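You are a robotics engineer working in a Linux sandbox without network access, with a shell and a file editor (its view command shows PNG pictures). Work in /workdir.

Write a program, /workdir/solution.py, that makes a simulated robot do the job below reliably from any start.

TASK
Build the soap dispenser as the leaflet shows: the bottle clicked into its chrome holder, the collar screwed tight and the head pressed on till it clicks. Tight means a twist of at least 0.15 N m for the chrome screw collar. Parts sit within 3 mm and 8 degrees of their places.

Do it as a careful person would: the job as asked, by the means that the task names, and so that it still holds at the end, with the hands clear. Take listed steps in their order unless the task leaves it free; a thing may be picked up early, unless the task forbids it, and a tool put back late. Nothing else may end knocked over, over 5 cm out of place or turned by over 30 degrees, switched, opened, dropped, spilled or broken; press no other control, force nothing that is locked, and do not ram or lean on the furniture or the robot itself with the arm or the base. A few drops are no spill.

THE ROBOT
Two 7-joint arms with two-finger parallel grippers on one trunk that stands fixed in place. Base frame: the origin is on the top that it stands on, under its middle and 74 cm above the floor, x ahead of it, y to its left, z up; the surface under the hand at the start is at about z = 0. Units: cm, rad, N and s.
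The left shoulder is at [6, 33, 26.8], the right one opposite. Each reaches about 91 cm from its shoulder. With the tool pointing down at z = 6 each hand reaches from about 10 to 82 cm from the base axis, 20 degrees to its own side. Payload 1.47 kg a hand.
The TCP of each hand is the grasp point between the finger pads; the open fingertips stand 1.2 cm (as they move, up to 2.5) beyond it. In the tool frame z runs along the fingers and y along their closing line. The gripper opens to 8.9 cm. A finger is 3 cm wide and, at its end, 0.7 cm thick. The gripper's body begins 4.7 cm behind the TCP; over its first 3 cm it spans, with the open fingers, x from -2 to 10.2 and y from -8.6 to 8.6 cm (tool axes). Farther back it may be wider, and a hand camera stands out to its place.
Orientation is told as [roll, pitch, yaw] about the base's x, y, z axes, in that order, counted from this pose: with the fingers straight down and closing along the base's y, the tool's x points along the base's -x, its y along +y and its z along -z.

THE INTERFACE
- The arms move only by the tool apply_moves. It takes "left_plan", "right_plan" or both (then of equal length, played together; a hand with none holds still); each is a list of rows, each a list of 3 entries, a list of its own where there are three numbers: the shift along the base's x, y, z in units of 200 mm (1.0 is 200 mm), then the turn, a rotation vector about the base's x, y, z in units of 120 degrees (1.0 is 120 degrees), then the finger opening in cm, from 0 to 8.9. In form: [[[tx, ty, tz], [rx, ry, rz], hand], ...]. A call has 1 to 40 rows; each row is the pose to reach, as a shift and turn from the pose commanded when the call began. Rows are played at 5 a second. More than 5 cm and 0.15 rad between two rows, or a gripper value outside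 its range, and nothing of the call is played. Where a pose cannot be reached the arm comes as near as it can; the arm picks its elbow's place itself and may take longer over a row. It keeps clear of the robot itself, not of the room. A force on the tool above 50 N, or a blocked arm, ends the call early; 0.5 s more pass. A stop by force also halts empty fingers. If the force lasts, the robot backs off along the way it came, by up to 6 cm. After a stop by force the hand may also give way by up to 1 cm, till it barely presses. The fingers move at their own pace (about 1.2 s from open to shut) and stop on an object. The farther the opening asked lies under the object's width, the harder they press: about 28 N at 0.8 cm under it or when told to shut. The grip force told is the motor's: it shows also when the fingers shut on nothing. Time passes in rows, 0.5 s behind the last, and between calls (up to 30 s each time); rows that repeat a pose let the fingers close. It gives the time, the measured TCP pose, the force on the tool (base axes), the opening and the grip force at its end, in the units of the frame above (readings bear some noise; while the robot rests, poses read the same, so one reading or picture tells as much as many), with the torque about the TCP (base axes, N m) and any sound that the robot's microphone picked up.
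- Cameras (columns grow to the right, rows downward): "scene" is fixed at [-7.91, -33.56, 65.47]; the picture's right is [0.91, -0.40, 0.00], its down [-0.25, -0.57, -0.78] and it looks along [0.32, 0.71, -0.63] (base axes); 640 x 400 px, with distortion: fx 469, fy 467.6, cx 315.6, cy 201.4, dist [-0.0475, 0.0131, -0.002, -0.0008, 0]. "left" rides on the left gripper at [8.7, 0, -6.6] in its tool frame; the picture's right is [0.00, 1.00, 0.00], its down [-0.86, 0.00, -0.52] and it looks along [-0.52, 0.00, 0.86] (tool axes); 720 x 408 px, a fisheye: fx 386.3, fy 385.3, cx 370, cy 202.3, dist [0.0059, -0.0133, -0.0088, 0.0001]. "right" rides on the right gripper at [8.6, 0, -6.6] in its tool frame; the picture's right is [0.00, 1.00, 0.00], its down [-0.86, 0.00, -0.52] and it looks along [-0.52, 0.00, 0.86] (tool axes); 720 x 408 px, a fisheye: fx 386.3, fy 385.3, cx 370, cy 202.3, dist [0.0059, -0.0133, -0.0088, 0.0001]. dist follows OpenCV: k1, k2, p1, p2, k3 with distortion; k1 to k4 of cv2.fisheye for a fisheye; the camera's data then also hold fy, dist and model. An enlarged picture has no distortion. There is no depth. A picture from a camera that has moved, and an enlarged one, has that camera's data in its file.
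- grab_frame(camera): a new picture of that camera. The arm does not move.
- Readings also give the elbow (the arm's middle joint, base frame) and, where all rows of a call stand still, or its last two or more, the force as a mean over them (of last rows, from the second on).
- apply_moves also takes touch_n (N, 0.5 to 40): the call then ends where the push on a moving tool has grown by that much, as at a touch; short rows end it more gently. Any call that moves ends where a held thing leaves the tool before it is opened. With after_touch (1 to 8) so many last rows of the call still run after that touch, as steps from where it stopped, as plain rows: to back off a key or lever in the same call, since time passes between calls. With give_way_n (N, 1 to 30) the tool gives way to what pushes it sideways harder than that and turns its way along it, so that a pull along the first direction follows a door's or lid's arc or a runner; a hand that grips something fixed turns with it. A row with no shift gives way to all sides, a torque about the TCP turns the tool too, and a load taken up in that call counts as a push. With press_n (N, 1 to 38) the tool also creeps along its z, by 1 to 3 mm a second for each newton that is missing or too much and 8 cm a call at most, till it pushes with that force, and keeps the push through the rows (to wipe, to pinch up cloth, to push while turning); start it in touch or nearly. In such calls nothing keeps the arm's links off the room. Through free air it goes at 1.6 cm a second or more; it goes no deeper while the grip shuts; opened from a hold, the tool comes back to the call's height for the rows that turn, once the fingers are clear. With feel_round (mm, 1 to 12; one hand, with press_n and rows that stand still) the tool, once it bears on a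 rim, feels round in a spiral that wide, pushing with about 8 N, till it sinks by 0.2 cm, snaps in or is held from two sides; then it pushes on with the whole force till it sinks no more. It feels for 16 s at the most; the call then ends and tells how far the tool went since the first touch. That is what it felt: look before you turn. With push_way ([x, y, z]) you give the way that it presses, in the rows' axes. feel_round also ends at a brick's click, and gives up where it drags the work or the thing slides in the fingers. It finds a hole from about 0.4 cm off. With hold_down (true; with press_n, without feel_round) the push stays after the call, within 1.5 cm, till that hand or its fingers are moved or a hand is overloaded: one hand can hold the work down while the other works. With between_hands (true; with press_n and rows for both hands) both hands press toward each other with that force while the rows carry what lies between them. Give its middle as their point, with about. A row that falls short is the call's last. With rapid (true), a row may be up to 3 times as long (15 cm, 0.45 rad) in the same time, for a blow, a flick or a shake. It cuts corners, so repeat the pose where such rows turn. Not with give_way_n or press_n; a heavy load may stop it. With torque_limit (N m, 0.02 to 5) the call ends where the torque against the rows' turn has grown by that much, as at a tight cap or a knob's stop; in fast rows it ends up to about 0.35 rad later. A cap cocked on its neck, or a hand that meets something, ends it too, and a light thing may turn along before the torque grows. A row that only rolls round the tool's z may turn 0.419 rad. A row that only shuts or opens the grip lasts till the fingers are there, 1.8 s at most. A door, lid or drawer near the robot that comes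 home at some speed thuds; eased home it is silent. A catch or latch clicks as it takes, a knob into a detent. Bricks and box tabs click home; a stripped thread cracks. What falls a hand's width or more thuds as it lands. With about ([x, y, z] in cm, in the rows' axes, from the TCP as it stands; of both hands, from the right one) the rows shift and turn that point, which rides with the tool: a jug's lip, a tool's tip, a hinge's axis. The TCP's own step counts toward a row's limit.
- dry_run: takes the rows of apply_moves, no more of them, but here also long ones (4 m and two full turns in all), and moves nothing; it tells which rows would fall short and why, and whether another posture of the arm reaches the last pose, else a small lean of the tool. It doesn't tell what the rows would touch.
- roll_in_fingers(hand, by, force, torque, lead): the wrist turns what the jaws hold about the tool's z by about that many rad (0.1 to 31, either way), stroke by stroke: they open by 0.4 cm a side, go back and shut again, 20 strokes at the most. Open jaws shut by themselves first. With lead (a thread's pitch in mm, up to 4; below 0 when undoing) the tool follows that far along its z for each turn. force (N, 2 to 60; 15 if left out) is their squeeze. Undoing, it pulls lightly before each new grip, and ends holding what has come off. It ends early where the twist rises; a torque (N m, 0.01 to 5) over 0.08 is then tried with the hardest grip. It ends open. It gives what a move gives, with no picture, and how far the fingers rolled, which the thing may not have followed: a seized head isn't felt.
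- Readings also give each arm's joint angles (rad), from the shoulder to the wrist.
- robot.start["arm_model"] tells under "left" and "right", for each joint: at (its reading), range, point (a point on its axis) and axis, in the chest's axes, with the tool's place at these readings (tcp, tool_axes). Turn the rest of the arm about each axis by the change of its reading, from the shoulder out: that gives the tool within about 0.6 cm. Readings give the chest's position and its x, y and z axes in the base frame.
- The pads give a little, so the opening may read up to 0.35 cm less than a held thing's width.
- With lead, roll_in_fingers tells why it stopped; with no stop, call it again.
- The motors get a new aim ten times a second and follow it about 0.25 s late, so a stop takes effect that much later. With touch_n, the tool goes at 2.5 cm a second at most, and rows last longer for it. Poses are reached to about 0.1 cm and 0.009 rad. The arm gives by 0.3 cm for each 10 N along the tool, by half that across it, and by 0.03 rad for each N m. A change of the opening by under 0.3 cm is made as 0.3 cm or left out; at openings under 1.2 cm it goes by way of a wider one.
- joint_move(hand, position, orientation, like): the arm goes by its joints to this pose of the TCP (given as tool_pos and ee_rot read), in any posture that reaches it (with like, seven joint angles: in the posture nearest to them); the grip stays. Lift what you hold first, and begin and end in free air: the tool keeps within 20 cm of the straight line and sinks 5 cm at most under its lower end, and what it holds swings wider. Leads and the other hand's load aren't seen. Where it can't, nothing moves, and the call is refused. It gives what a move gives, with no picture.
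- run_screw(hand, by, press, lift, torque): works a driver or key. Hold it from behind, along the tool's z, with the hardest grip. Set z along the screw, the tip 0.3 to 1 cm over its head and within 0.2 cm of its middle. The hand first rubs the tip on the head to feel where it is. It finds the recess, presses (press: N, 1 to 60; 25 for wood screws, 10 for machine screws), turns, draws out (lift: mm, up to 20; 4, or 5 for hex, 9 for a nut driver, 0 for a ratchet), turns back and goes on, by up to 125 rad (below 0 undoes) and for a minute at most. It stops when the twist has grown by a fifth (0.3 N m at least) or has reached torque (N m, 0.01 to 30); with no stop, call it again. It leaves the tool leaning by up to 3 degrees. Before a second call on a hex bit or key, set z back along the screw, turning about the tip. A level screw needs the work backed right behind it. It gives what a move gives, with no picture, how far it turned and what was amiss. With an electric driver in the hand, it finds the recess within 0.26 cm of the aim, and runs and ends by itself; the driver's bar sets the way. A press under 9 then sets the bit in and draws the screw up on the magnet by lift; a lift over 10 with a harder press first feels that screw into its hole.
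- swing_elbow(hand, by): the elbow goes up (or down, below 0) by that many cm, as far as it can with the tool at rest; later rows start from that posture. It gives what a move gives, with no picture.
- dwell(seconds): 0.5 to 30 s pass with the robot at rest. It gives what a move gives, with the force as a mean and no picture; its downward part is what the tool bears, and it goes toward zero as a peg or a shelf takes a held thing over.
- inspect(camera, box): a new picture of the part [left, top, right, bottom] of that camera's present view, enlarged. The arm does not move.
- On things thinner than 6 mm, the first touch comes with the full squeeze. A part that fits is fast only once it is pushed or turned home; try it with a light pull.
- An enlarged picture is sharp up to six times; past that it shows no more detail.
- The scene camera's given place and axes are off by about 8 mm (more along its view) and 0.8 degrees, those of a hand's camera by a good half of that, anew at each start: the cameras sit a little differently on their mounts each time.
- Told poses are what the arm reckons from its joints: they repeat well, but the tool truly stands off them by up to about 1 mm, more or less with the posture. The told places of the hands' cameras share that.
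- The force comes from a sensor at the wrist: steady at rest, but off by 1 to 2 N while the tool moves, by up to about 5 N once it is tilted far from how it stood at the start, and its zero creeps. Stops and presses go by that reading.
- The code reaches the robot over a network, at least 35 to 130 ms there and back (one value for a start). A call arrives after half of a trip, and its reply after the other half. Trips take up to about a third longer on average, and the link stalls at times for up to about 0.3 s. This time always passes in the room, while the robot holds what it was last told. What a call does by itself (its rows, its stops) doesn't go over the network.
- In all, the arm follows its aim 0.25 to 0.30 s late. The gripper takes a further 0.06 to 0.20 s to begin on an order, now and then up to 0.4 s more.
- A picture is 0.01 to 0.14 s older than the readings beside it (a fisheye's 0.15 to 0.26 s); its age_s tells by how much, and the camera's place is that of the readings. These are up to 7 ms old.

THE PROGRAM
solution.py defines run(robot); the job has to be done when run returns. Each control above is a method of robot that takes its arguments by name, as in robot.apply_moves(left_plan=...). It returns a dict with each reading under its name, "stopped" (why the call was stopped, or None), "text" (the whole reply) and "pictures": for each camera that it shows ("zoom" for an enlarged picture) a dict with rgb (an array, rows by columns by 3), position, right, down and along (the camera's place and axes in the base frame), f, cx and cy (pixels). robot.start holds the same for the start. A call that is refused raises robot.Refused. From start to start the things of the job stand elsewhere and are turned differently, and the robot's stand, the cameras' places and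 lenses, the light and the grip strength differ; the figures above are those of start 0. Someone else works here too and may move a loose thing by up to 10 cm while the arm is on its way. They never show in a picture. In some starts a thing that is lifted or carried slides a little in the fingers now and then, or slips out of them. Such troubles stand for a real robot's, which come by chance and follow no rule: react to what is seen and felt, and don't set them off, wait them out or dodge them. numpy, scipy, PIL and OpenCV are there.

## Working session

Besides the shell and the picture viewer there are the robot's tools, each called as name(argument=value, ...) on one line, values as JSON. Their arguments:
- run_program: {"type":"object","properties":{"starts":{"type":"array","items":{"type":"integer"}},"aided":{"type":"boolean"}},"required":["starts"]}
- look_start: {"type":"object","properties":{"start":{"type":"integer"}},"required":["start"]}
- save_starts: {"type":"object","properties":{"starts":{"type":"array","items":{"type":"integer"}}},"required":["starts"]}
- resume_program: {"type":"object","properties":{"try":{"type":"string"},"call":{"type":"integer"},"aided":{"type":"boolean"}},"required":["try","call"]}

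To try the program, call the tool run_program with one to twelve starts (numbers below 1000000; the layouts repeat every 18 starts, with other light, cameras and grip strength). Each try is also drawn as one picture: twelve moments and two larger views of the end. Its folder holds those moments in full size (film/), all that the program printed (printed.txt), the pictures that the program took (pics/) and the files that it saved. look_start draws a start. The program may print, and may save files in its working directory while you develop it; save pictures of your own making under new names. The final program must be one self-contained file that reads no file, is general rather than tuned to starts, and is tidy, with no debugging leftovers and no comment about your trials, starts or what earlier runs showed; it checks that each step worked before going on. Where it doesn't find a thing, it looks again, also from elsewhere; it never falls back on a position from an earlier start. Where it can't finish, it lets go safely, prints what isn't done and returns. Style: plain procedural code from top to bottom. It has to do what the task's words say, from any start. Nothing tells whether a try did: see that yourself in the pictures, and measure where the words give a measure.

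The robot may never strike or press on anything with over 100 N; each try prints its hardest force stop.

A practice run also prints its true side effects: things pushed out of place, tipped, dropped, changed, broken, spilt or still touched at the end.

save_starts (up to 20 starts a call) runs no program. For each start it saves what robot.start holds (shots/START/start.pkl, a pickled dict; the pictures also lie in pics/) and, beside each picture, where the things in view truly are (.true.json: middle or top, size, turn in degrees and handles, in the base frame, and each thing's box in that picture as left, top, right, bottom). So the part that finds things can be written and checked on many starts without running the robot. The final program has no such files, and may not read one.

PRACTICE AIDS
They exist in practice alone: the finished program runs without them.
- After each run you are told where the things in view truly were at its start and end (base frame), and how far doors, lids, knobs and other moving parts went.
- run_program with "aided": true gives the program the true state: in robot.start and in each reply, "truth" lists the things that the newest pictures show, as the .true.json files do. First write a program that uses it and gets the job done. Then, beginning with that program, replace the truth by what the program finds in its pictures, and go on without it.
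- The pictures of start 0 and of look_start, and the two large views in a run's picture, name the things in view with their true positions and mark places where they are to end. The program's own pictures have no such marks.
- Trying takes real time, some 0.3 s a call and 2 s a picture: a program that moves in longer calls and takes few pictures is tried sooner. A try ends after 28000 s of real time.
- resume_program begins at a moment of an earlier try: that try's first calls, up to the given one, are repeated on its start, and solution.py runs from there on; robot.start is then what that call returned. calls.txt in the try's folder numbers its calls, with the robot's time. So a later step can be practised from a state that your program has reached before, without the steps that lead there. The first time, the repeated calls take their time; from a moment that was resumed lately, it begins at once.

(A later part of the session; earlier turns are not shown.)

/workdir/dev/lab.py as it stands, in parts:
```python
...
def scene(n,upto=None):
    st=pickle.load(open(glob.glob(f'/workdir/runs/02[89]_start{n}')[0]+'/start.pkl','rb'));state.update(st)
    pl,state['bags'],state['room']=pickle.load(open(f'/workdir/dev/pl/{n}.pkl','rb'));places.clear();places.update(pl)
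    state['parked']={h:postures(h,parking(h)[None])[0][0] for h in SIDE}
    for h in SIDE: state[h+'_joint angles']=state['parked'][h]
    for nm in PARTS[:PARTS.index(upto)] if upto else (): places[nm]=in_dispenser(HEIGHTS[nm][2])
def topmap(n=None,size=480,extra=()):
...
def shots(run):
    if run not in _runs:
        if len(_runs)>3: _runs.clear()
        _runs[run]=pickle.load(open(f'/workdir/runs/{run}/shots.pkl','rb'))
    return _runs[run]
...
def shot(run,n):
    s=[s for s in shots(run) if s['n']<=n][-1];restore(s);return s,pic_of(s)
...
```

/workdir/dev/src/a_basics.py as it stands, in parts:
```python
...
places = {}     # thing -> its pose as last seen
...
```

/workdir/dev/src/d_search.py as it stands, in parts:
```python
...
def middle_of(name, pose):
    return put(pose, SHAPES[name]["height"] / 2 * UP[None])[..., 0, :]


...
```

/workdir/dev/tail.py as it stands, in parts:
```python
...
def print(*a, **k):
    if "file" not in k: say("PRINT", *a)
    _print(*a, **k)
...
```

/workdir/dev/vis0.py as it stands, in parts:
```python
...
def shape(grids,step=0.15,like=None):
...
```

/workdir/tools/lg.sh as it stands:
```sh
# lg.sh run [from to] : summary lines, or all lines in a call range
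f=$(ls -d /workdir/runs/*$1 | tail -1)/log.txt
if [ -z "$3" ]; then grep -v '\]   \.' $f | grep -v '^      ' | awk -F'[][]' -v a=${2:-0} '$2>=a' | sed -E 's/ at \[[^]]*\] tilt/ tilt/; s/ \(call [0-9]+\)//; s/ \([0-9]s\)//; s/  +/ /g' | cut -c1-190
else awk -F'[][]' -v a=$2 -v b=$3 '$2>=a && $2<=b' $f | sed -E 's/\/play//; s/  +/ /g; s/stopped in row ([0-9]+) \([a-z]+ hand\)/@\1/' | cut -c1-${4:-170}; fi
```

```bash
cd /workdir && for r in 036_start0 036_start2 036_start6 038_start1 038_start8 038_start11 034_start7 034_start9; do echo == $r; grep -n "head" runs/$r/log.txt | grep -v "^.*  \. " | cut -c1-230 | tail -12; done
```

```text
== 036_start0
27:      head at [29.02 18.51  1.4 ] tilt 0.0 | TRUE [29.2, 18.4, 1.4] tilt 0 yaw -174.0 (call 29) err [-0.18  0.11 -0.  ]
64:      head at [28.97 18.49  1.4 ] tilt 0.0 | TRUE [29.2, 18.4, 1.4] tilt 0 yaw -174.0 (call 72) err [-0.23  0.09  0.  ]
91:      head at [28.94 18.43  1.4 ] tilt 0.0 | TRUE [29.2, 18.4, 1.4] tilt 0 yaw -174.0 (call 106) err [-0.26  0.03  0.  ]
819:[1020] plan_grasp head goalz 16.9 right pitch 0 width 3.12 merit 2.10 at [29.1  16.8   3.59] way [0. 0. 8.] (18s)
824:[1027] find_near score 0.53 head at [29.1  18.39  1.4 ] tilt 0.0 | TRUE [29.2, 18.4, 1.4] tilt 0 yaw -174.0 (call 1027) err [-0.1  -0.01  0.  ] (2s)
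829:[1032] close_in head True last score [0.47] (3s)
831:[1034] note_load in tool [-0.    0.    2.15] head at [29.17 18.39  1.42] tilt 0.1 | TRUE [29.2, 18.4, 1.4] tilt 1 yaw -174.0 (call 1034) err [-0.03 -0.01  0.02] (0s)
834:[1037] measure_load scores [0.44] in tool [-0.    0.    2.15] head at [29.08 18.32  9.42] tilt 0.1 | TRUE [29.1, 18.3, 9.4] tilt 1 yaw -174.0 (call 1037) err [-0.02  0.02  0.02] (0s)
843:[1049] measure_load scores [0.47] in tool [-0.    0.    2.15] head at [18.33 20.95 22.75] tilt 0.2 | TRUE [18.3, 21.0, 22.7] tilt 1 yaw -91.0 (call 1049) err [ 0.03 -0.05  0.05] (0s)
853:[1058] lower head True bottom [19.98 20.95 17.29] (0s)
869:[1076] see_on_dispenser score [0.49] head at [18.29 20.9  18.47] tilt 0.8 | TRUE [18.4, 21.0, 18.5] tilt 1 yaw -90.0 (call 1076) err [-0.11 -0.1  -0.03] (1s)
892:[1097] build_in ===== head DONE t=1226.7 real=1829 sounds ['snap', 'pop', 'snap', 'pop', 'snap', 'snap'] (25s)
== 036_start2
27:      head at [13.89 14.09  1.4 ] tilt 0.0 | TRUE [13.7, 14.1, 1.4] tilt 0 yaw -136.0 (call 29) err [ 0.19 -0.01  0.  ]
561:[771] plan_grasp head goalz 16.9 left pitch -10 width 3.12 merit 2.08 at [15.09 12.68  3.97] way [0. 0. 8.] (20s)
566:[778] find_near score 0.54 head at [13.7  14.13  1.4 ] tilt 0.0 | TRUE [13.7, 14.1, 1.4] tilt 0 yaw -136.0 (call 778) err [-0.    0.03 -0.  ] (2s)
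571:[783] close_in head True last score [0.4] (3s)
573:[785] note_load in tool [ 0.24 -0.01  2.51] head at [13.71 14.06  1.43] tilt 0.1 | TRUE [13.7, 14.1, 1.4] tilt 1 yaw -136.0 (call 785) err [ 0.01 -0.04  0.03] (0s)
576:[788] measure_load scores [0.49] in tool [ 0.24 -0.01  2.51] head at [13.74 14.07  9.49] tilt 0.4 | TRUE [13.7, 14.1, 9.5] tilt 1 yaw -136.0 (call 788) err [ 0.04 -0.03 -0.01] (0s)
582:[797] measure_load scores [0.45] in tool [ 0.24 -0.01  2.51] head at [18.4  20.82 22.79] tilt 0.0 | TRUE [18.4, 20.8, 22.7] tilt 1 yaw -89.0 (call 797) err [-0.    0.02  0.09] (0s)
591:[805] lower head True bottom [19.97 20.96 17.26] (0s)
606:[822] see_on_dispenser score [0.48] head at [18.4  20.79 18.2 ] tilt 0.8 | TRUE [18.4, 20.9, 18.3] tilt 1 yaw -89.0 (call 822) err [-0.   -0.11 -0.1 ] (1s)
626:[840] build_in ===== head DONE t=902.2 real=1607 sounds ['snap', 'pop', 'snap', 'pop', 'snap', 'pop', 'snap', 'snap'] (28s)
== 036_start6
27:      head at [12.61 -2.33  1.4 ] tilt 0.0 | TRUE [12.6, -2.3, 1.4] tilt 0 yaw -66.0 (call 29) err [ 0.01 -0.03 -0.  ]
498:[632] plan_grasp head goalz 16.9 right pitch -20 width 3.12 merit 1.93 at [14.66 -0.75  3.6 ] way [0. 0. 8.] (23s)
503:[639] find_near score 0.42 head at [12.64 -2.36  1.4 ] tilt 0.0 | TRUE [12.6, -2.3, 1.4] tilt 0 yaw -66.0 (call 639) err [ 0.04 -0.06 -0.  ] (2s)
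508:[644] close_in head True last score [0.46] (4s)
510:[646] note_load in tool [-0.25  0.    2.46] head at [12.67 -2.36  1.38] tilt 0.0 | TRUE [12.6, -2.3, 1.4] tilt 0 yaw -66.0 (call 646) err [ 0.07 -0.06 -0.02] (0s)
513:[649] measure_load scores [0.43] in tool [-0.25  0.    2.46] head at [12.58 -2.41  9.38] tilt 0.0 | TRUE [12.5, -2.4, 9.4] tilt 0 yaw -66.0 (call 649) err [ 0.08 -0.01 -0.02] (0s)
519:[658] measure_load scores [0.46] in tool [-0.25  0.    2.46] head at [18.47 -9.05 22.73] tilt 0.3 | TRUE [18.4, -9.0, 22.7] tilt 0 yaw -91.0 (call 658) err [ 0.07 -0.05  0.03] (0s)
530:[668] lower head True bottom [19.81 -9.09 17.28] (0s)
543:[683] see_on_dispenser score [0.48] head at [18.11 -8.91 18.45] tilt 0.3 | TRUE [18.1, -9.0, 18.6] tilt 0 yaw -91.0 (call 683) err [ 0.01  0.09 -0.15] (1s)
564:[702] build_in ===== head DONE t=827.6 real=1502 sounds ['snap', 'pop', 'snap', 'pop', 'snap', 'snap'] (33s)
== 038_start1
27:      head at [30.51  6.96  1.4 ] tilt 0.0 | TRUE [30.5, 6.9, 1.4] tilt 0 yaw -51.0 (call 35) err [0.01 0.06 0.  ]
69:[106] plan_grasp head goalz 16.9 left pitch 0 width 3.12 merit 2.25 at [31.78  7.99  3.89] way [0. 0. 8.] (15s)
355:      head at [30.51  6.91  1.4 ] tilt 0.0 | TRUE [30.5, 6.9, 1.4] tilt 0 yaw -51.0 (call 485) err [0.01 0.01 0.  ]
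991:[1168] plan_grasp head goalz 16.9 left pitch 0 width 3.12 merit 2.25 at [31.78  7.94  3.89] way [0. 0. 8.] (13s)
996:[1175] find_near score 0.55 head at [30.49  6.93  1.4 ] tilt 0.0 | TRUE [30.5, 6.9, 1.4] tilt 0 yaw -51.0 (call 1175) err [-0.01  0.03  0.  ] (2s)
1001:[1180] close_in head True last score [0.52] (3s)
1003:[1182] note_load in tool [ 0.05 -0.    2.5 ] head at [30.49  6.96  1.42] tilt 0.0 | TRUE [30.4, 6.9, 1.4] tilt 0 yaw -52.0 (call 1182) err [0.09 0.06 0.02] (0s)
1006:[1185] measure_load scores [0.56] in tool [ 0.05 -0.    2.5 ] head at [30.48  7.    9.42] tilt 0.0 | TRUE [30.5, 6.9, 9.4] tilt 0 yaw -52.0 (call 1185) err [-0.02  0.1   0.02] (0s)
1012:[1194] measure_load scores [0.5] in tool [ 0.05 -0.    2.48] head at [28.55 21.08 22.89] tilt 0.6 | TRUE [28.5, 21.2, 22.9] tilt 1 yaw -97.0 (call 1194) err [ 0.05 -0.12 -0.01] (0s)
1023:[1204] lower head True bottom [29.97 20.98 17.29] (0s)
1037:[1221] see_on_dispenser score [0.46] head at [28.32 21.11 18.3 ] tilt 1.4 | TRUE [28.3, 21.1, 18.4] tilt 2 yaw -97.0 (call 1221) err [ 0.02  0.01 -0.1 ] (1s)
1056:[1238] build_in ===== head DONE t=1541.6 real=2466 sounds ['snap', 'pop', 'snap', 'pop', 'snap', 'pop', 'snap', 'pop', 'snap', 'pop', 'snap', 'pop', 'snap', 'pop', 'snap', 'pop', 'snap', 'pop', 'snap', 'pop', 'snap', 'pop', '
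== 038_start8
927:[1053] lower head True bottom [29.95 21.08 17.21] (0s)
941:[1073] PRINT Mishap: the head is not on the dispenser
963:      head at [29.98 30.54  0.89] tilt 74.0 | TRUE [30.1, 30.4, 0.9] tilt 74 yaw -21.0 (call 1095) err [-0.12  0.14 -0.01]
976:[1116] plan_grasp head goalz 16.9 left pitch 80 width 3.12 merit 0.80 at [27.43 32.21  3.65] way [0. 0. 8.] (4s)
981:[1123] find_near score 0.48 head at [30.1  30.42  0.89] tilt 74.0 | TRUE [30.1, 30.4, 0.9] tilt 74 yaw -21.0 (call 1123) err [ 0.    0.02 -0.01] (2s)
986:[1128] close_in head True last score [0.58] (3s)
988:[1130] note_load in tool [-2.35  0.01  2.36] head at [30.08 30.38  0.9 ] tilt 74.0 | TRUE [30.2, 30.4, 0.9] tilt 74 yaw -21.0 (call 1130) err [-0.12 -0.02 -0.  ] (0s)
991:[1133] measure_load scores [0.55] in tool [-2.32  0.    2.41] head at [30.04 30.33  8.85] tilt 73.9 | TRUE [30.2, 30.3, 8.7] tilt 74 yaw -27.0 (call 1133) err [-0.16  0.03  0.15] (0s)
999:[1143] measure_load scores [0.52] in tool [-2.32  0.    2.41] head at [29.96 22.64 22.84] tilt 0.2 | TRUE [30.1, 22.6, 22.8] tilt 0 yaw 178.0 (call 1143) err [-0.14  0.04  0.04] (0s)
1008:[1151] lower head True bottom [29.97 21.04 17.41] (0s)
1020:[1166] see_on_dispenser score [0.47] head at [29.97 22.59 18.26] tilt 0.6 | TRUE [30.1, 22.6, 18.4] tilt 0 yaw 178.0 (call 1166) err [-0.13 -0.01 -0.14] (1s)
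1039:[1183] build_in ===== head DONE t=1466.7 real=2385 sounds ['snap', 'pop', 'snap', 'pop', 'snap', 'pop', 'snap', 'pop', 'snap', 'pop', 'snap', 'pop', 'snap', 'pop', 'snap', 'pop', 'snap', 'pop', 'snap', 'pop', 'snap', 'pop', '
== 038_start11
963:[1105] find_near score 0.41 head at [-0.73 -9.99  1.4 ] tilt 180.0 | TRUE [-0.7, -9.9, 1.4] tilt 180 yaw -33.0 (call 1105) err [-0.03 -0.09 -0.  ] (2s)
966:[1107] plan_grasp head goalz 16.9 NONE (2s)
967:[1107] plan_grasp head goalz 0.1 NONE (2s)
968:[1107] plan_grasp head goalz 0.9 NONE (2s)
969:[1107] PRINT Mishap: no hand can get at the head
970:[1107] plan_grasp head goalz 16.9 NONE (1s)
975:[1115] find_near score 0.40 head at [-0.72 -9.97  1.4 ] tilt 180.0 | TRUE [-0.7, -9.9, 1.4] tilt 180 yaw -33.0 (call 1115) err [-0.02 -0.07 -0.  ] (2s)
978:[1117] plan_grasp head goalz 16.9 NONE (1s)
979:[1117] plan_grasp head goalz 0.1 NONE (2s)
980:[1117] plan_grasp head goalz 0.9 NONE (2s)
981:[1117] PRINT Mishap: no hand can get at the head
982:[1117] PRINT Not done: head
== 034_start7
27:      head at [27.99 16.68  1.4 ] tilt 0.0 | TRUE [28.2, 16.6, 1.4] tilt 0 yaw -13.0 (call 29) err [-0.21  0.08 -0.  ]
803:[928] plan_grasp head goalz 17.0 right pitch 0 width 3.12 merit 2.21 at [28.37 18.27  3.89] way [0. 0. 8.] (15s)
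808:[935] find_near score 0.54 head at [28.2  16.57  1.4 ] tilt 0.0 | TRUE [28.2, 16.6, 1.4] tilt 0 yaw -13.0 (call 935) err [-0.   -0.03  0.  ] (2s)
813:[940] close_in head True last score [0.51] (2s)
815:[942] note_load in tool [0.1 0.  2.5] head at [28.22 16.65  1.43] tilt 0.0 | TRUE [28.2, 16.6, 1.4] tilt 0 yaw -13.0 (call 942) err [0.02 0.05 0.03] (0s)
818:[945] measure_load scores [0.47 0.47] in tool [0.1 0.  2.5] head at [28.17 16.68  9.41] tilt 0.4 | TRUE [28.1, 16.6, 9.4] tilt 0 yaw -13.0 (call 945) err [0.07 0.08 0.01] (0s)
824:[954] measure_load scores [0.5  0.51] in tool [0.1 0.  2.5] head at [18.35 11.08 22.83] tilt 0.3 | TRUE [18.3, 11.1, 22.8] tilt 0 yaw -90.0 (call 954) err [ 0.05 -0.02  0.03] (0s)
835:[964] lower head True bottom [20.04 10.75 17.26] (0s)
842:[973] see_on_dispenser score [0.48] head at [18.3  10.76 18.55] tilt 1.0 | TRUE [18.3, 10.8, 18.6] tilt 0 yaw -91.0 (call 973) err [-0.   -0.04 -0.05] (0s)
861:[990] build_in ===== head DONE t=1132.5 real=2196 sounds ['snap', 'pop', 'snap', 'snap'] (20s)
== 034_start9
410:[548] plan_grasp head goalz 16.7 right pitch -30 width 3.12 merit 1.73 at [11.78 21.12  3.8 ] way [0. 0. 8.] (21s)
467:[633] plan_grasp head goalz 16.7 right pitch -30 width 3.12 merit 1.73 at [11.78 21.12  3.8 ] way [0. 0. 8.] (20s)
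523:[717] plan_grasp head goalz 16.7 right pitch -30 width 3.12 merit 1.73 at [11.78 21.12  3.8 ] way [0. 0. 8.] (21s)
581:[805] plan_grasp head goalz 16.7 left pitch 30 width 3.12 merit 1.62 at [11.78 21.12  3.8 ] way [0. 0. 8.] (21s)
586:[812] find_near score 0.49 head at [12.4  20.19  1.4 ] tilt 0.0 | TRUE [12.4, 20.2, 1.4] tilt 0 yaw 45.0 (call 812) err [ 0.   -0.01 -0.  ] (2s)
591:[817] close_in head True last score [0.48] (3s)
593:[819] note_load in tool [-0.57 -0.    2.47] head at [12.36 20.28  1.4 ] tilt 0.0 | TRUE [12.4, 20.3, 1.4] tilt 0 yaw 45.0 (call 819) err [-0.04 -0.02 -0.  ] (0s)
596:[822] measure_load scores [0.53 0.54] in tool [-0.57 -0.    2.47] head at [12.35 20.24  9.41] tilt 0.0 | TRUE [12.4, 20.2, 9.4] tilt 0 yaw 45.0 (call 822) err [-0.05  0.04  0.01] (0s)
603:[831] measure_load scores [0.53 0.54] in tool [-0.57 -0.    2.47] head at [23.36 26.08 22.67] tilt 0.1 | TRUE [23.3, 26.1, 22.6] tilt 0 yaw -90.0 (call 831) err [ 0.06 -0.02  0.07] (0s)
614:[841] lower head True bottom [24.92 25.97 17.37] (0s)
621:[850] see_on_dispenser score [0.45] head at [23.11 25.92 18.79] tilt 2.3 | TRUE [23.3, 26.0, 18.8] tilt 0 yaw -90.0 (call 850) err [-0.19 -0.08 -0.01] (0s)
640:[867] build_in ===== head DONE t=853.7 real=1312 sounds ['snap', 'pop', 'snap', 'pop', 'snap', 'pop', 'snap', 'pop', 'snap', 'snap'] (26s)
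```

```bash
cd /workdir && cat > /tmp/h1.py <<'E'
exec(open('/workdir/dev/lab.py').read())
yaw=lambda p:np.degrees(np.arctan2(p[1,0],p[0,0]))
for run,a in (('038_start1',1170),('038_start8',1120),('036_start0',1020)):
    print(run)
    last=None
    for s in shots(run):
        if 'holder' in s['places']:
            y=round(yaw(s['places']['holder']),1)
            if y!=last: print('  holder',s['n'],y,s['truth'].get('holder',{}).get('yaw'));last=y
        if s['n']>a and 'head' in s['places']:
            h=s['held']
            print(s['n'],s['who'][-3:],'place',round(yaw(s['places']['head']),1),'held',round(yaw(s['tool']@h['pose']),1) if h else None,'tool',round(yaw(s['tool']),1),'true',s['truth']['head']['yaw'],s['truth']['head']['tilt'],s['truth']['head']['n'],s['truth']['head'].get('size'))
E
python /tmp/h1.py
```

```text
038_start1
  holder 46 90.0 None
  holder 140 89.9 None
1172 ['close_in', 'close_pictures', 'look_past_hand'] place -51.1 held None tool 38.6 true -51.0 0 1172 [3.1, 6.5, 2.8]
1175 ['close_in', 'close_pictures', 'look_past_hand'] place -51.1 held None tool 38.6 true -51.0 0 1175 [3.1, 6.5, 2.8]
1180 ['pick_up', 'close_in', 'look_past_hand'] place -50.3 held None tool 39.6 true -51.0 0 1180 [3.1, 6.5, 2.8]
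1182 ['pick_up', 'note_load', 'load_picture'] place -50.3 held -50.3 tool 39.6 true -52.0 0 1182 [3.1, 6.5, 2.8]
1185 ['carry', 'measure_load', 'load_picture'] place -50.3 held -50.3 tool 39.6 true -52.0 0 1185 [3.1, 6.5, 2.8]
1189 ['aim', 'close_pictures', 'look_past_hand'] place -50.3 held -90.0 tool -0.1 true -91.0 0 1189 [3.1, 6.5, 2.8]
1192 ['aim', 'close_pictures', 'look_past_hand'] place -50.3 held -90.0 tool -0.1 true -97.0 1 1192 [3.1, 6.5, 2.8]
1194 ['put_in', 'measure_load', 'load_picture'] place -50.3 held -89.8 tool 0.0 true -97.0 1 1194 [3.1, 6.5, 2.8]
1218 ['see_on_dispenser', 'close_pictures', 'look_past_hand'] place -90.0 held None tool -0.1 true -97.0 2 1218 [3.1, 6.5, 2.8]
1221 ['see_on_dispenser', 'close_pictures', 'look_past_hand'] place -90.0 held None tool -0.1 true -97.0 2 1221 [3.1, 6.5, 2.8]
038_start8
  holder 48 -179.9 None
  holder 70 -179.7 None
1123 ['close_in', 'close_pictures', 'look_past_hand'] place -22.0 held None tool -163.6 true -21.0 74 1123 [3.1, 6.5, 2.8]
1128 ['pick_up', 'close_in', 'look_past_hand'] place -21.5 held None tool -162.9 true -21.0 74 1128 [3.1, 6.5, 2.8]
1130 ['pick_up', 'note_load', 'load_picture'] place -21.5 held -21.5 tool -162.9 true -21.0 74 1130 [3.1, 6.5, 2.8]
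1133 ['carry', 'measure_load', 'load_picture'] place -21.5 held -20.4 tool -162.9 true -27.0 74 1133 [3.1, 6.5, 2.8]
1138 ['aim', 'close_pictures', 'look_past_hand'] place -21.5 held -179.6 tool 25.2 true 178.0 0 1138 [3.1, 6.5, 2.8]
1141 ['aim', 'close_pictures', 'look_past_hand'] place -21.5 held -179.6 tool 25.2 true 178.0 0 1141 [3.1, 6.5, 2.8]
1143 ['put_in', 'measure_load', 'load_picture'] place -21.5 held -179.7 tool 25.0 true 178.0 0 1143 [3.1, 6.5, 2.8]
1163 ['see_on_dispenser', 'close_pictures', 'look_past_hand'] place -179.8 held None tool -29.5 true 178.0 0 1163 [3.1, 6.5, 2.8]
1166 ['see_on_dispenser', 'close_pictures', 'look_past_hand'] place -179.8 held None tool -29.6 true 178.0 0 1166 [3.1, 6.5, 2.8]
036_start0
  holder 46 89.9 None
  holder 147 90.1 None
1024 ['close_in', 'close_pictures', 'look_past_hand'] place -174.4 held None tool -54.4 true -174.0 0 1024 [3.1, 6.5, 2.8]
1027 ['close_in', 'close_pictures', 'look_past_hand'] place -174.4 held None tool -54.3 true -174.0 0 1027 [3.1, 6.5, 2.8]
1032 ['pick_up', 'close_in', 'look_past_hand'] place -173.2 held None tool -53.1 true -174.0 0 1032 [3.1, 6.5, 2.8]
1034 ['pick_up', 'note_load', 'load_picture'] place -173.2 held -173.2 tool -53.1 true -174.0 1 1034 [3.1, 6.5, 2.8]
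1037 ['carry', 'measure_load', 'load_picture'] place -173.2 held -173.6 tool -53.1 true -174.0 1 1037 [3.1, 6.5, 2.8]
1041 ['aim', 'close_pictures', 'look_past_hand'] place -173.2 held -90.1 tool 30.4 true -91.0 1 1041 [3.1, 6.5, 2.8]
1047 ['aim', 'close_pictures', 'look_past_hand'] place -173.2 held -90.1 tool 30.4 true -91.0 1 1047 [3.1, 6.5, 2.8]
1049 ['put_in', 'measure_load', 'load_picture'] place -173.2 held -90.1 tool 30.4 true -91.0 1 1049 [3.1, 6.5, 2.8]
1071 ['see_on_dispenser', 'close_pictures', 'look_past_hand'] place -89.6 held None tool 29.9 true -90.0 1 1071 [3.1, 6.5, 2.8]
1076 ['see_on_dispenser', 'close_pictures', 'look_past_hand'] place -89.6 held None tool 29.9 true -90.0 1 1076 [3.1, 6.5, 2.8]
```

```bash
cd /workdir && bash tools/lg.sh 038_start4 36 135 230; cat /tmp/p3.py; cat /tmp/t5.py
```

```text
[36] . park/travel/swing r [25.94, -45.02, 45.01] F [-0.1, 0.4, 0.4] Mz 0.01 o 8.88 0.0 
[45] plan_grasp seal goalz 11.8 right pitch 0 width 3.8 merit 1.95 at [ 35.77 -28.21 2.8 ] way [0. 0. 8.] (2s)
[46] . dry left hand would fall short: row 1 (row 1: the arm would meet the robot's body; short by 5.4 cm and 0.14 rad; no clear posture reaches the last pose from here)
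[47] . dry left hand would fall short: row 1 (row 1: the arm would meet the robot's body; short by 5.9 cm and 0.14 rad; no clear posture reaches the last pose from here)
[48] . dry left hand would fall short: row 1 (row 1: the arm would meet the robot's body; short by 3.9 cm and 0.052 rad; no clear posture reaches the last pose from here)
[49] . dry left hand would fall short: row 1 (row 1: the arm would meet the robot's body; short by 4.3 cm and 0.052 rad; no clear posture reaches the last pose from here)
[49] plan_grasp chamber goalz 6.2 NONE (4s)
[50] . dry left hand would fall short: row 1 (row 1: the arm would meet the robot's body; short by 10.8 cm and 0.262 rad; no clear posture reaches the last pose from here)
[51] . dry left hand would fall short: row 1 (row 1: the arm would meet the robot's body; short by 4.8 cm and 0.122 rad; no clear posture reaches the last pose from here)
[52] . dry left hand would fall short: row 1 (row 1: the arm would meet the robot's body; short by 9.6 cm and 0.227 rad; no clear posture reaches the last pose from here)
[53] . dry left hand would fall short: row 1 (row 1: the arm would meet the robot's body; short by 3.9 cm and 0.087 rad; no clear posture reaches the last pose from here)
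[54] . dry left hand would fall short: row 1 (row 1: the arm would meet the other arm; short by 3.7 cm and 0.052 rad; no clear posture reaches the last pose from here)
[55] . dry left hand would fall short: row 1 (row 1: the arm would meet the other arm; short by 4.3 cm and 0.052 rad; no clear posture reaches the last pose from here)
[56] . dry left hand would fall short: row 1 (row 1: the arm would meet the robot's body; short by 4.4 cm and 0.07 rad; no clear posture reaches the last pose from here)
[57] . dry left hand would fall short: row 1 (row 1: the arm would meet the robot's body; short by 3.4 cm and 0.052 rad; no clear posture reaches the last pose from here)
[58] . dry left hand would fall short: row 1 (row 1: the arm would meet the robot's body; short by 5.4 cm and 0.14 rad; no clear posture reaches the last pose from here)
[59] . dry left hand would fall short: row 1 (row 1: the arm would meet the robot's body; short by 10.1 cm and 0.244 rad; no clear posture reaches the last pose from here)
[60] . dry left hand would fall short: row 1 (row 1: the arm would meet the other arm; short by 3.7 cm and 0.052 rad; no clear posture reaches the last pose from here)
[61] . dry left hand would fall short: row 1 (row 1: the arm would meet the robot's body; short by 3.7 cm and 0.052 rad; no clear posture reaches the last pose from here)
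[62] . dry left hand would fall short: row 1 (row 1: the arm would meet the robot's body; short by 5.9 cm and 0.14 rad; no clear posture reaches the last pose from here)
[63] . dry left hand would fall short: row 1 (row 1: the arm would meet the robot's body; short by 4.3 cm and 0.052 rad; no clear posture reaches the last pose from here)
[64] . dry right hand would fall short: row 1 (row 1: the arm would meet the robot's body; short by 7.3 cm and 0.105 rad; no clear posture reaches the last pose from here)
[65] . dry left hand would fall short: row 1 (row 1: the arm would meet the robot's body; short by 9.6 cm and 0.227 rad; no clear posture reaches the last pose from here)
[66] . dry left hand would fall short: row 1 (row 1: the arm would meet the robot's body; short by 3.9 cm and 0.087 rad; no clear posture reaches the last pose from here)
[67] . dry left hand would fall short: row 1 (row 1: the arm would meet the robot's body; short by 4.7 cm and 0.105 rad; no clear posture reaches the last pose from here)
[68] . dry left hand would fall short: row 1 (row 1: the arm would meet the robot's body; short by 10.8 cm and 0.262 rad; no clear posture reaches the last pose from here)
[69] . dry left hand would fall short: row 1 (row 1: the arm would meet the robot's body; short by 3.4 cm and 0.052 rad; no clear posture reaches the last pose from here)
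[70] . dry left hand would fall short: row 1 (row 1: the arm would meet the other arm; short by 4.4 cm and 0.052 rad; no clear posture reaches the last pose from here)
[71] . dry left hand would fall short: row 1 (row 1: the arm would meet the robot's body; short by 4.3 cm and 0.052 rad; no clear posture reaches the last pose from here)
[72] . dry left hand would fall short: row 1 (row 1: the arm would meet the other arm; short by 4.3 cm and 0.052 rad; no clear posture reaches the last pose from here)
[73] . dry left hand would fall short: row 1 (row 1: the arm would meet the robot's body; short by 5.4 cm and 0.14 rad; no clear posture reaches the last pose from here)
[74] . dry left hand would fall short: row 1 (row 1: the arm would meet the other arm; short by 3.7 cm and 0.052 rad; no clear posture reaches the last pose from here)
[75] . dry right hand would fall short: row 1 (row 1: the arm would meet the robot's body; short by 7.3 cm and 0.105 rad; no clear posture reaches the last pose from here)
[76] . dry left hand would fall short: row 1 (row 1: the arm would meet the robot's body; short by 9.7 cm and 0.209 rad; another posture of the arm reaches the last pose)
[77] . dry left hand would fall short: row 1 (row 1: the arm would meet the robot's body; short by 9.1 cm and 0.227 rad; another posture of the arm reaches the last pose)
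[82] . dry left hand would fall short: row 1 (row 1: the arm would meet the robot's body; short by 10.2 cm and 0.244 rad; another posture of the arm reaches the last pose)
[83] . dry left hand would fall short: row 1 (row 1: the arm would meet the robot's body; short by 9.4 cm and 0.227 rad; no clear posture reaches the last pose from here)
[85] . dry left hand would fall short: row 1 (row 1: the arm would meet the robot's body; short by 3.5 cm and 0.052 rad; no clear posture reaches the last pose from here)
[88] plan_grasp chamber goalz 0.4 left pitch 90 width 0.53 merit 1.48 at [ 20.51 -31.09 2.83] way [0. 0. 8.] (17s)
[89] . close_in/grip l [25.99, 45.03, 44.96] F [0.1, 0.2, 0.3] Mz 0.01 o 1.55 0.1 
[89] close_in chamber False last score [0.08] (1s)
[90] . dry left hand would fall short: row 1 (row 1: the arm would meet the other arm; short by 1.1 cm and 0.017 rad; no clear posture reaches the last pose from here; it does with the tool turned by [-0.227, 0.14, -0.017] rad abo
[91] . dry left hand would fall short: row 1 (row 1: the arm would meet the other arm; short by 2.4 cm and 0.035 rad; no clear posture reaches the last pose from here; it does with the tool turned by [-0.209, 0.14, 0.035] rad abou
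[92] . dry left hand would fall short: row 1 (row 1: the arm would meet the robot's body; short by 4.8 cm and 0.122 rad; no clear posture reaches the last pose from here; it does with the tool turned by [-0.227, 0.14, -0.017] rad 
[93] . dry left hand would fall short: row 1 (row 1: the arm would meet the robot's body; short by 2.7 cm and 0.035 rad; no clear posture reaches the last pose from here; it does with the tool turned by [-0.209, 0.14, 0.07] rad ab
[94] . dry left hand would fall short: row 1 (row 1: the arm would meet the other arm; short by 1.9 cm and 0.017 rad; no clear posture reaches the last pose from here; it does with the tool turned by [-0.244, -0.052, 0.07] rad abo
[95] . dry left hand would fall short: row 1 (row 1: the arm would meet the robot's body; short by 9.6 cm and 0.227 rad; no clear posture reaches the last pose from here; it does with the tool turned by [-0.209, 0.14, 0.07] rad ab
[96] . dry left hand would fall short: row 1 (row 1: the arm would meet the robot's body; short by 10.8 cm and 0.262 rad; no clear posture reaches the last pose from here; it does with the tool turned by [-0.209, 0.14, 0.035] rad 
[97] . dry left hand would fall short: row 1 (row 1: the arm would meet the robot's body; short by 3.9 cm and 0.087 rad; no clear posture reaches the last pose from here; it does with the tool turned by [-0.209, 0.14, 0.035] rad a
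[98] . dry left hand would fall short: row 1 (row 1: the arm would meet the other arm; short by 1.9 cm and 0.017 rad; no clear posture reaches the last pose from here; it does with the tool turned by [-0.227, 0.122, -0.052] rad ab
[99] . dry left hand would fall short: row 1 (row 1: the arm would meet the robot's body; short by 5.4 cm and 0.14 rad; no clear posture reaches the last pose from here; it does with the tool turned by [-0.227, 0.122, -0.052] rad 
[100] . dry left hand would fall short: row 1 (row 1: the arm would meet the robot's body; short by 10.1 cm and 0.244 rad; another posture of the arm reaches the last pose)
[101] . dry left hand would fall short: row 1 (row 1: the arm would meet the robot's body; short by 9.3 cm and 0.227 rad; no clear posture reaches the last pose from here; it does with the tool turned by [-0.384, 0.262, 0.244] rad
[105] . dry left hand would fall short: row 1 (row 1: the arm would meet the robot's body; short by 5.9 cm and 0.14 rad; no clear posture reaches the last pose from here; it does with the tool turned by [-0.052, 0.227, -0.122] rad
[106] . dry left hand would fall short: row 1 (row 1: the arm would meet the other arm; short by 2.9 cm and 0.035 rad; no clear posture reaches the last pose from here; it does with the tool turned by [-0.052, 0.227, -0.122] rad a
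[107] . dry right hand would fall short: row 1 (row 1: the arm would meet the robot's body; short by 7.3 cm and 0.105 rad; no clear posture reaches the last pose from here)
[107] plan_grasp chamber goalz 0.4 left pitch -110 width 2.22 merit 0.93 at [ 17.34 -28.95 3.26] way [0. 0. 8.] (8s)
[108] . close_in/grip l [25.99, 45.03, 44.96] F [0.2, 0.3, 0.3] Mz 0.01 o 3.15 0.1 
[108] close_in chamber False last score [0.08] (0s)
[109] . dry left hand would fall short: row 1 (row 1: the arm would meet the robot's body; short by 4.8 cm and 0.122 rad; no clear posture reaches the last pose from here; it does with the tool turned by [-0.227, 0.14, -0.017] rad
[110] . dry left hand would fall short: row 1 (row 1: the arm would meet the other arm; short by 1.2 cm and 0.017 rad; no clear posture reaches the last pose from here; it does with the tool turned by [-0.227, 0.14, -0.017] rad ab
[111] . dry left hand would fall short: row 1 (row 1: the arm would meet the robot's body; short by 9.6 cm and 0.227 rad; no clear posture reaches the last pose from here; it does with the tool turned by [-0.209, 0.14, 0.07] rad a
[112] . dry left hand would fall short: row 1 (row 1: the arm would meet the robot's body; short by 10.8 cm and 0.262 rad; no clear posture reaches the last pose from here; it does with the tool turned by [-0.209, 0.14, 0.035] rad
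[113] . dry left hand would fall short: row 1 (row 1: the arm would meet the robot's body; short by 3.9 cm and 0.087 rad; no clear posture reaches the last pose from here; it does with the tool turned by [-0.209, 0.14, 0.035] rad 
[114] . dry left hand would fall short: row 1 (row 1: the arm would meet the other arm; short by 3.1 cm and 0.035 rad; no clear posture reaches the last pose from here; it does with the tool turned by [-0.209, 0.14, 0.035] rad abo
[115] . dry left hand would fall short: row 1 (row 1: the arm would meet the other arm; short by 1.9 cm and 0.017 rad; no clear posture reaches the last pose from here; it does with the tool turned by [-0.244, -0.052, 0.07] rad ab
[116] . dry left hand would fall short: row 1 (row 1: the arm would meet the robot's body; short by 3.3 cm and 0.052 rad; no clear posture reaches the last pose from here; it does with the tool turned by [-0.209, 0.14, 0.07] rad a
[117] . dry left hand would fall short: row 1 (row 1: the arm would meet the robot's body; short by 5.4 cm and 0.14 rad; no clear posture reaches the last pose from here; it does with the tool turned by [-0.227, 0.122, -0.052] rad
[118] . dry left hand would fall short: row 1 (row 1: the arm would meet the other arm; short by 1.9 cm and 0.017 rad; no clear posture reaches the last pose from here; it does with the tool turned by [-0.227, 0.122, -0.052] rad a
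[119] . dry left hand would fall short: row 1 (row 1: the arm would meet the robot's body; short by 10.1 cm and 0.244 rad; another posture of the arm reaches the last pose)
[120] . dry left hand would fall short: row 1 (row 1: the arm would meet the robot's body; short by 9.3 cm and 0.227 rad; no clear posture reaches the last pose from here; it does with the tool turned by [-0.384, 0.262, 0.244] rad
[121] . dry left hand would fall short: row 1 (row 1: the arm would meet the robot's body; short by 5.9 cm and 0.14 rad; no clear posture reaches the last pose from here; it does with the tool turned by [-0.436, 0.209, -0.192] rad
[122] . dry left hand would fall short: row 1 (row 1: the arm would meet the other arm; short by 2.9 cm and 0.035 rad; no clear posture reaches the last pose from here; it does with the tool turned by [-0.436, 0.209, -0.192] rad a
[126] . dry right hand would fall short: row 1 (row 1: the arm would meet the robot's body; short by 7.3 cm and 0.105 rad; no clear posture reaches the last pose from here)
[126] plan_grasp chamber goalz 0.4 left pitch -110 width 2.22 merit 0.38 at [ 17.34 -28.95 3.26] way [0. 0. 8.] (8s)
[126] close_in chamber False last score [0.08] (0s)
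[127] . dry left hand would fall short: row 1 (row 1: the arm would meet the robot's body; short by 4.8 cm and 0.122 rad; no clear posture reaches the last pose from here; it does with the tool turned by [-0.227, 0.14, -0.017] rad
[128] . dry left hand would fall short: row 1 (row 1: the arm would meet the robot's body; short by 9.6 cm and 0.227 rad; no clear posture reaches the last pose from here; it does with the tool turned by [-0.209, 0.14, 0.07] rad a
[129] . dry left hand would fall short: row 1 (row 1: the arm would meet the robot's body; short by 10.8 cm and 0.262 rad; no clear posture reaches the last pose from here; it does with the tool turned by [-0.209, 0.14, 0.035] rad
[130] . dry left hand would fall short: row 1 (row 1: the arm would meet the robot's body; short by 3.9 cm and 0.087 rad; no clear posture reaches the last pose from here; it does with the tool turned by [-0.209, 0.14, 0.035] rad 
[131] . dry left hand would fall short: row 1 (row 1: the arm would meet the other arm; short by 1.2 cm and 0.017 rad; no clear posture reaches the last pose from here; it does with the tool turned by [-0.227, 0.14, -0.017] rad ab
[132] . dry left hand would fall short: row 1 (row 1: the arm would meet the robot's body; short by 5.4 cm and 0.14 rad; no clear posture reaches the last pose from here; it does with the tool turned by [-0.227, 0.122, -0.052] rad
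[133] . dry left hand would fall short: row 1 (row 1: the arm would meet the other arm; short by 3.1 cm and 0.035 rad; no clear posture reaches the last pose from here; it does with the tool turned by [-0.209, 0.14, 0.035] rad abo
[134] . dry left hand would fall short: row 1 (row 1: the arm would meet the robot's body; short by 10.1 cm and 0.244 rad; another posture of the arm reaches the last pose)
[135] . dry left hand would fall short: row 1 (row 1: the arm would meet the robot's body; short by 9.3 cm and 0.227 rad; no clear posture reaches the last pose from here; it does with the tool turned by [-0.384, 0.262, 0.244] rad
exec(open('/workdir/dev/lab.py').read())
in_reach=lambda *a,**k:True
from collections import Counter
def why(name,goals,free,band):
    balls = {hand: obstacles(hand, name) for hand in SIDE}
    rows = grasps(name, band, goals, free,obstacles(None, name));c=Counter(rows=len(rows))
    for hand in SIDE if rows else ():
        angles, strain = postures(hand, np.array([row[1] for row in rows]))
        for (m,pose,grasp),a,s in list(zip(rows,angles,strain))[:150]:
            if s==np.inf: c[hand+' ik']+=1;continue
            if robot_gaps(hand, a[None], band[2]+1, balls[hand])[0] < 0.06: c[hand+' gap']+=1;continue
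            if not way_out(hand, name, band[2]+1, pose, a, grasp, balls[hand]): c[hand+' way']+=1;continue
            if landing(hand, name, band[2]+1, grasp, goals, balls[hand])[0]==np.inf: c[hand+' land']+=1;continue
            c[hand+' ok']+=1
    return dict(c)
exec(open('/workdir/dev/lab.py').read())
s,p=shot('034_start5',53)
h='right'
print(joints(h),state['parked'][h])
for a in lifted(h,joints(h)): print(a,chain(h,a[None])[0][0][:3,3])
print(chain(h,joints(h)[None])[0][0][:3,3])
def swing(hand,pose,posture):
    print('go',pose[:3,3],posture);return True
_l=leg_cost
def leg_cost(*a):
    t=time.time();r=_l(*a);print('leg',chain(h,np.array(a[1:3]))[0][:,:3,3].ravel().round(),r,round(time.time()-t,2));return r
t=time.time()
park(h);print(time.time()-t)
```

```bash
cd /workdir && cat > /tmp/v.py <<'E'
exec(open('/workdir/dev/lab.py').read())
s,p=shot('038_start4',90)
a=topmap(4,640)
f=sorted(glob.glob('/workdir/runs/038_start4/film/*'));print(f)
b=cv2.imread(f[-1]);b=cv2.resize(b,(int(b.shape[1]*640/b.shape[0]),640))
cv2.imwrite('/workdir/pics/m.png',np.hstack([a,b]))
for n in places: print(n,middle_of(n,places[n]),places[n][:3,2])
E
python /tmp/v.py
```

```text
Traceback (most recent call last):
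  File "/tmp/v.py", line 3, in <module>
    a=topmap(4,640)
  File "<string>", line 70, in topmap
KeyError: 'holder'
```

View /workdir/pics/m.png

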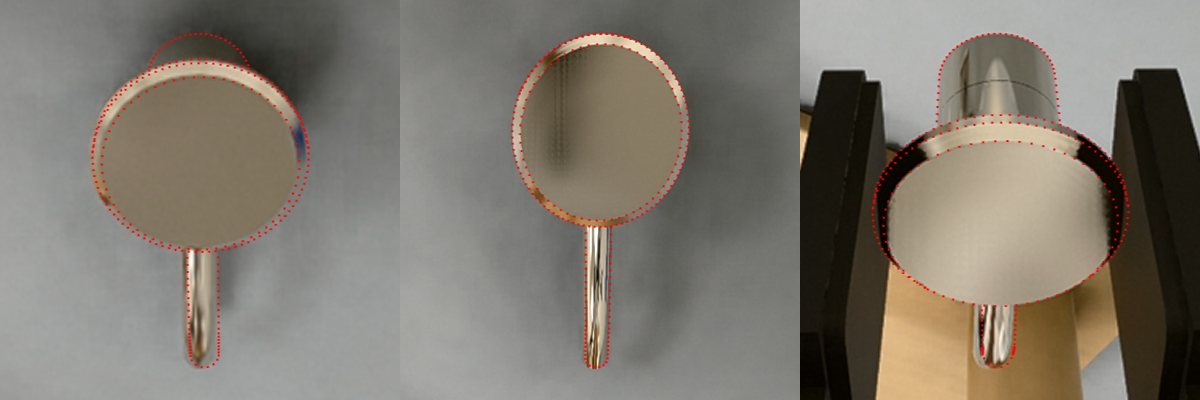

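```bash
cd /workdir && cat > /tmp/v.py <<'E'
exec(open('/workdir/dev/lab.py').read())
scene(4)
a=topmap(4,560)
f=sorted(glob.glob('/workdir/runs/038_start4/film/*'));print(f[-3:])
b=cv2.imread(f[-1]);b=cv2.resize(b,(int(b.shape[1]*560/b.shape[0]),560))
cv2.imwrite('/workdir/pics/m.png',np.hstack([a,b]))
for n in places: print(n,middle_of(n,places[n]),places[n][:3,2])
E
python /tmp/v.py; bash tools/lg.sh 038_start4 136 | head -30
```

```text
['/workdir/runs/038_start4/film/09_465s.png', '/workdir/runs/038_start4/film/10_574s.png', '/workdir/runs/038_start4/film/11_692s.png']
stand [ 0.   0.  37.5] [0. 0. 1.]
holder [ 24.975 -23.892   1.94 ] [0. 0. 1.]
leaflet [ 45.871 -14.882  13.25 ] [ 0. -0.  1.]
board [ 21.091 -48.624   4.4  ] [ 0. -0.  1.]
seal [ 35.88  -28.143   0.45 ] [-0. -0.  1.]
collar [ 15.158 -16.354   1.7  ] [0. 0. 1.]
chamber [ 19.055 -29.92    1.047] [-0.822  0.556  0.122]
head [ 39.096 -21.827   1.4  ] [-0.  0.  1.]
bottle [14.276  1.876  2.893] [ 0.727 -0.686 -0.   ]
piston [ 23.969 -44.856   4.2  ] [ 0. -0.  1.]
spring [ 21.777 -15.007   1.225] [0. 0. 1.]
ball [ 19.908 -41.319   2.447] [ 0. -0.  1.]
[144] plan_grasp chamber goalz 0.4 left pitch -110 width 2.22 merit -0.16 at [ 17.34 -28.95 3.26] way [0. 0. 8.]
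[144] close_in chamber False last score [0.08]
[162] plan_grasp chamber goalz 0.4 left pitch -110 width 2.22 merit -0.70 at [ 17.34 -28.95 3.26] way [0. 0. 8.]
[162] close_in chamber False last score [0.08]
[180] plan_grasp chamber goalz 0.4 left pitch -110 width 2.22 merit -1.24 at [ 17.34 -28.95 3.26] way [0. 0. 8.]
[180] close_in chamber False last score [0.08]
[180] PRINT Mishap: the chamber does not lie as it seemed to
[189] plan_grasp seal goalz 11.8 right pitch 0 width 3.8 merit 1.95 at [ 35.77 -28.21 2.8 ] way [0. 0. 8.]
[193] plan_grasp chamber goalz 6.2 NONE
[211] plan_grasp chamber goalz 0.4 left pitch -110 width 2.22 merit -2.32 at [ 17.34 -28.95 3.26] way [0. 0. 8.]
[211] close_in chamber False last score [0.08]
[229] plan_grasp chamber goalz 0.4 left pitch -110 width 2.22 merit -2.86 at [ 17.34 -28.95 3.26] way [0. 0. 8.]
[229] close_in chamber False last score [0.08]
[247] plan_grasp chamber goalz 0.4 left pitch -110 width 2.22 merit -3.40 at [ 17.34 -28.95 3.26] way [0. 0. 8.]
[247] close_in chamber False last score [0.08]
[265] plan_grasp chamber goalz 0.4 left pitch -110 width 2.22 merit -3.95 at [ 17.34 -28.95 3.26] way [0. 0. 8.]
[265] close_in chamber False last score [0.08]
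[283] plan_grasp chamber goalz 0.4 left pitch -110 width 2.22 merit -4.49 at [ 17.34 -28.95 3.26] way [0. 0. 8.]
[283] close_in chamber False last score [0.08]
[301] plan_grasp chamber goalz 0.4 left pitch -110 width 2.22 merit -5.03 at [ 17.34 -28.95 3.26] way [0. 0. 8.]
[301] close_in chamber False last score [0.08]
[301] PRINT Mishap: the chamber does not lie as it seemed to
[310] plan_grasp seal goalz 11.8 right pitch 0 width 3.8 merit 1.95 at [ 35.77 -28.21 2.8 ] way [0. 0. 8.]
[314] plan_grasp chamber goalz 6.2 NONE
[332] plan_grasp chamber goalz 0.4 left pitch -110 width 2.22 merit -6.11 at [ 17.34 -28.95 3.26] way [0. 0. 8.]
[332] close_in chamber False last score [0.08]
[350] plan_grasp chamber goalz 0.4 left pitch -110 width 2.22 merit -6.65 at [ 17.34 -28.95 3.26] way [0. 0. 8.]
[350] close_in chamber False last score [0.08]
[368] plan_grasp chamber goalz 0.4 left pitch -110 width 2.22 merit -7.19 at [ 17.34 -28.95 3.26] way [0. 0. 8.]
[368] close_in chamber False last score [0.08]
```

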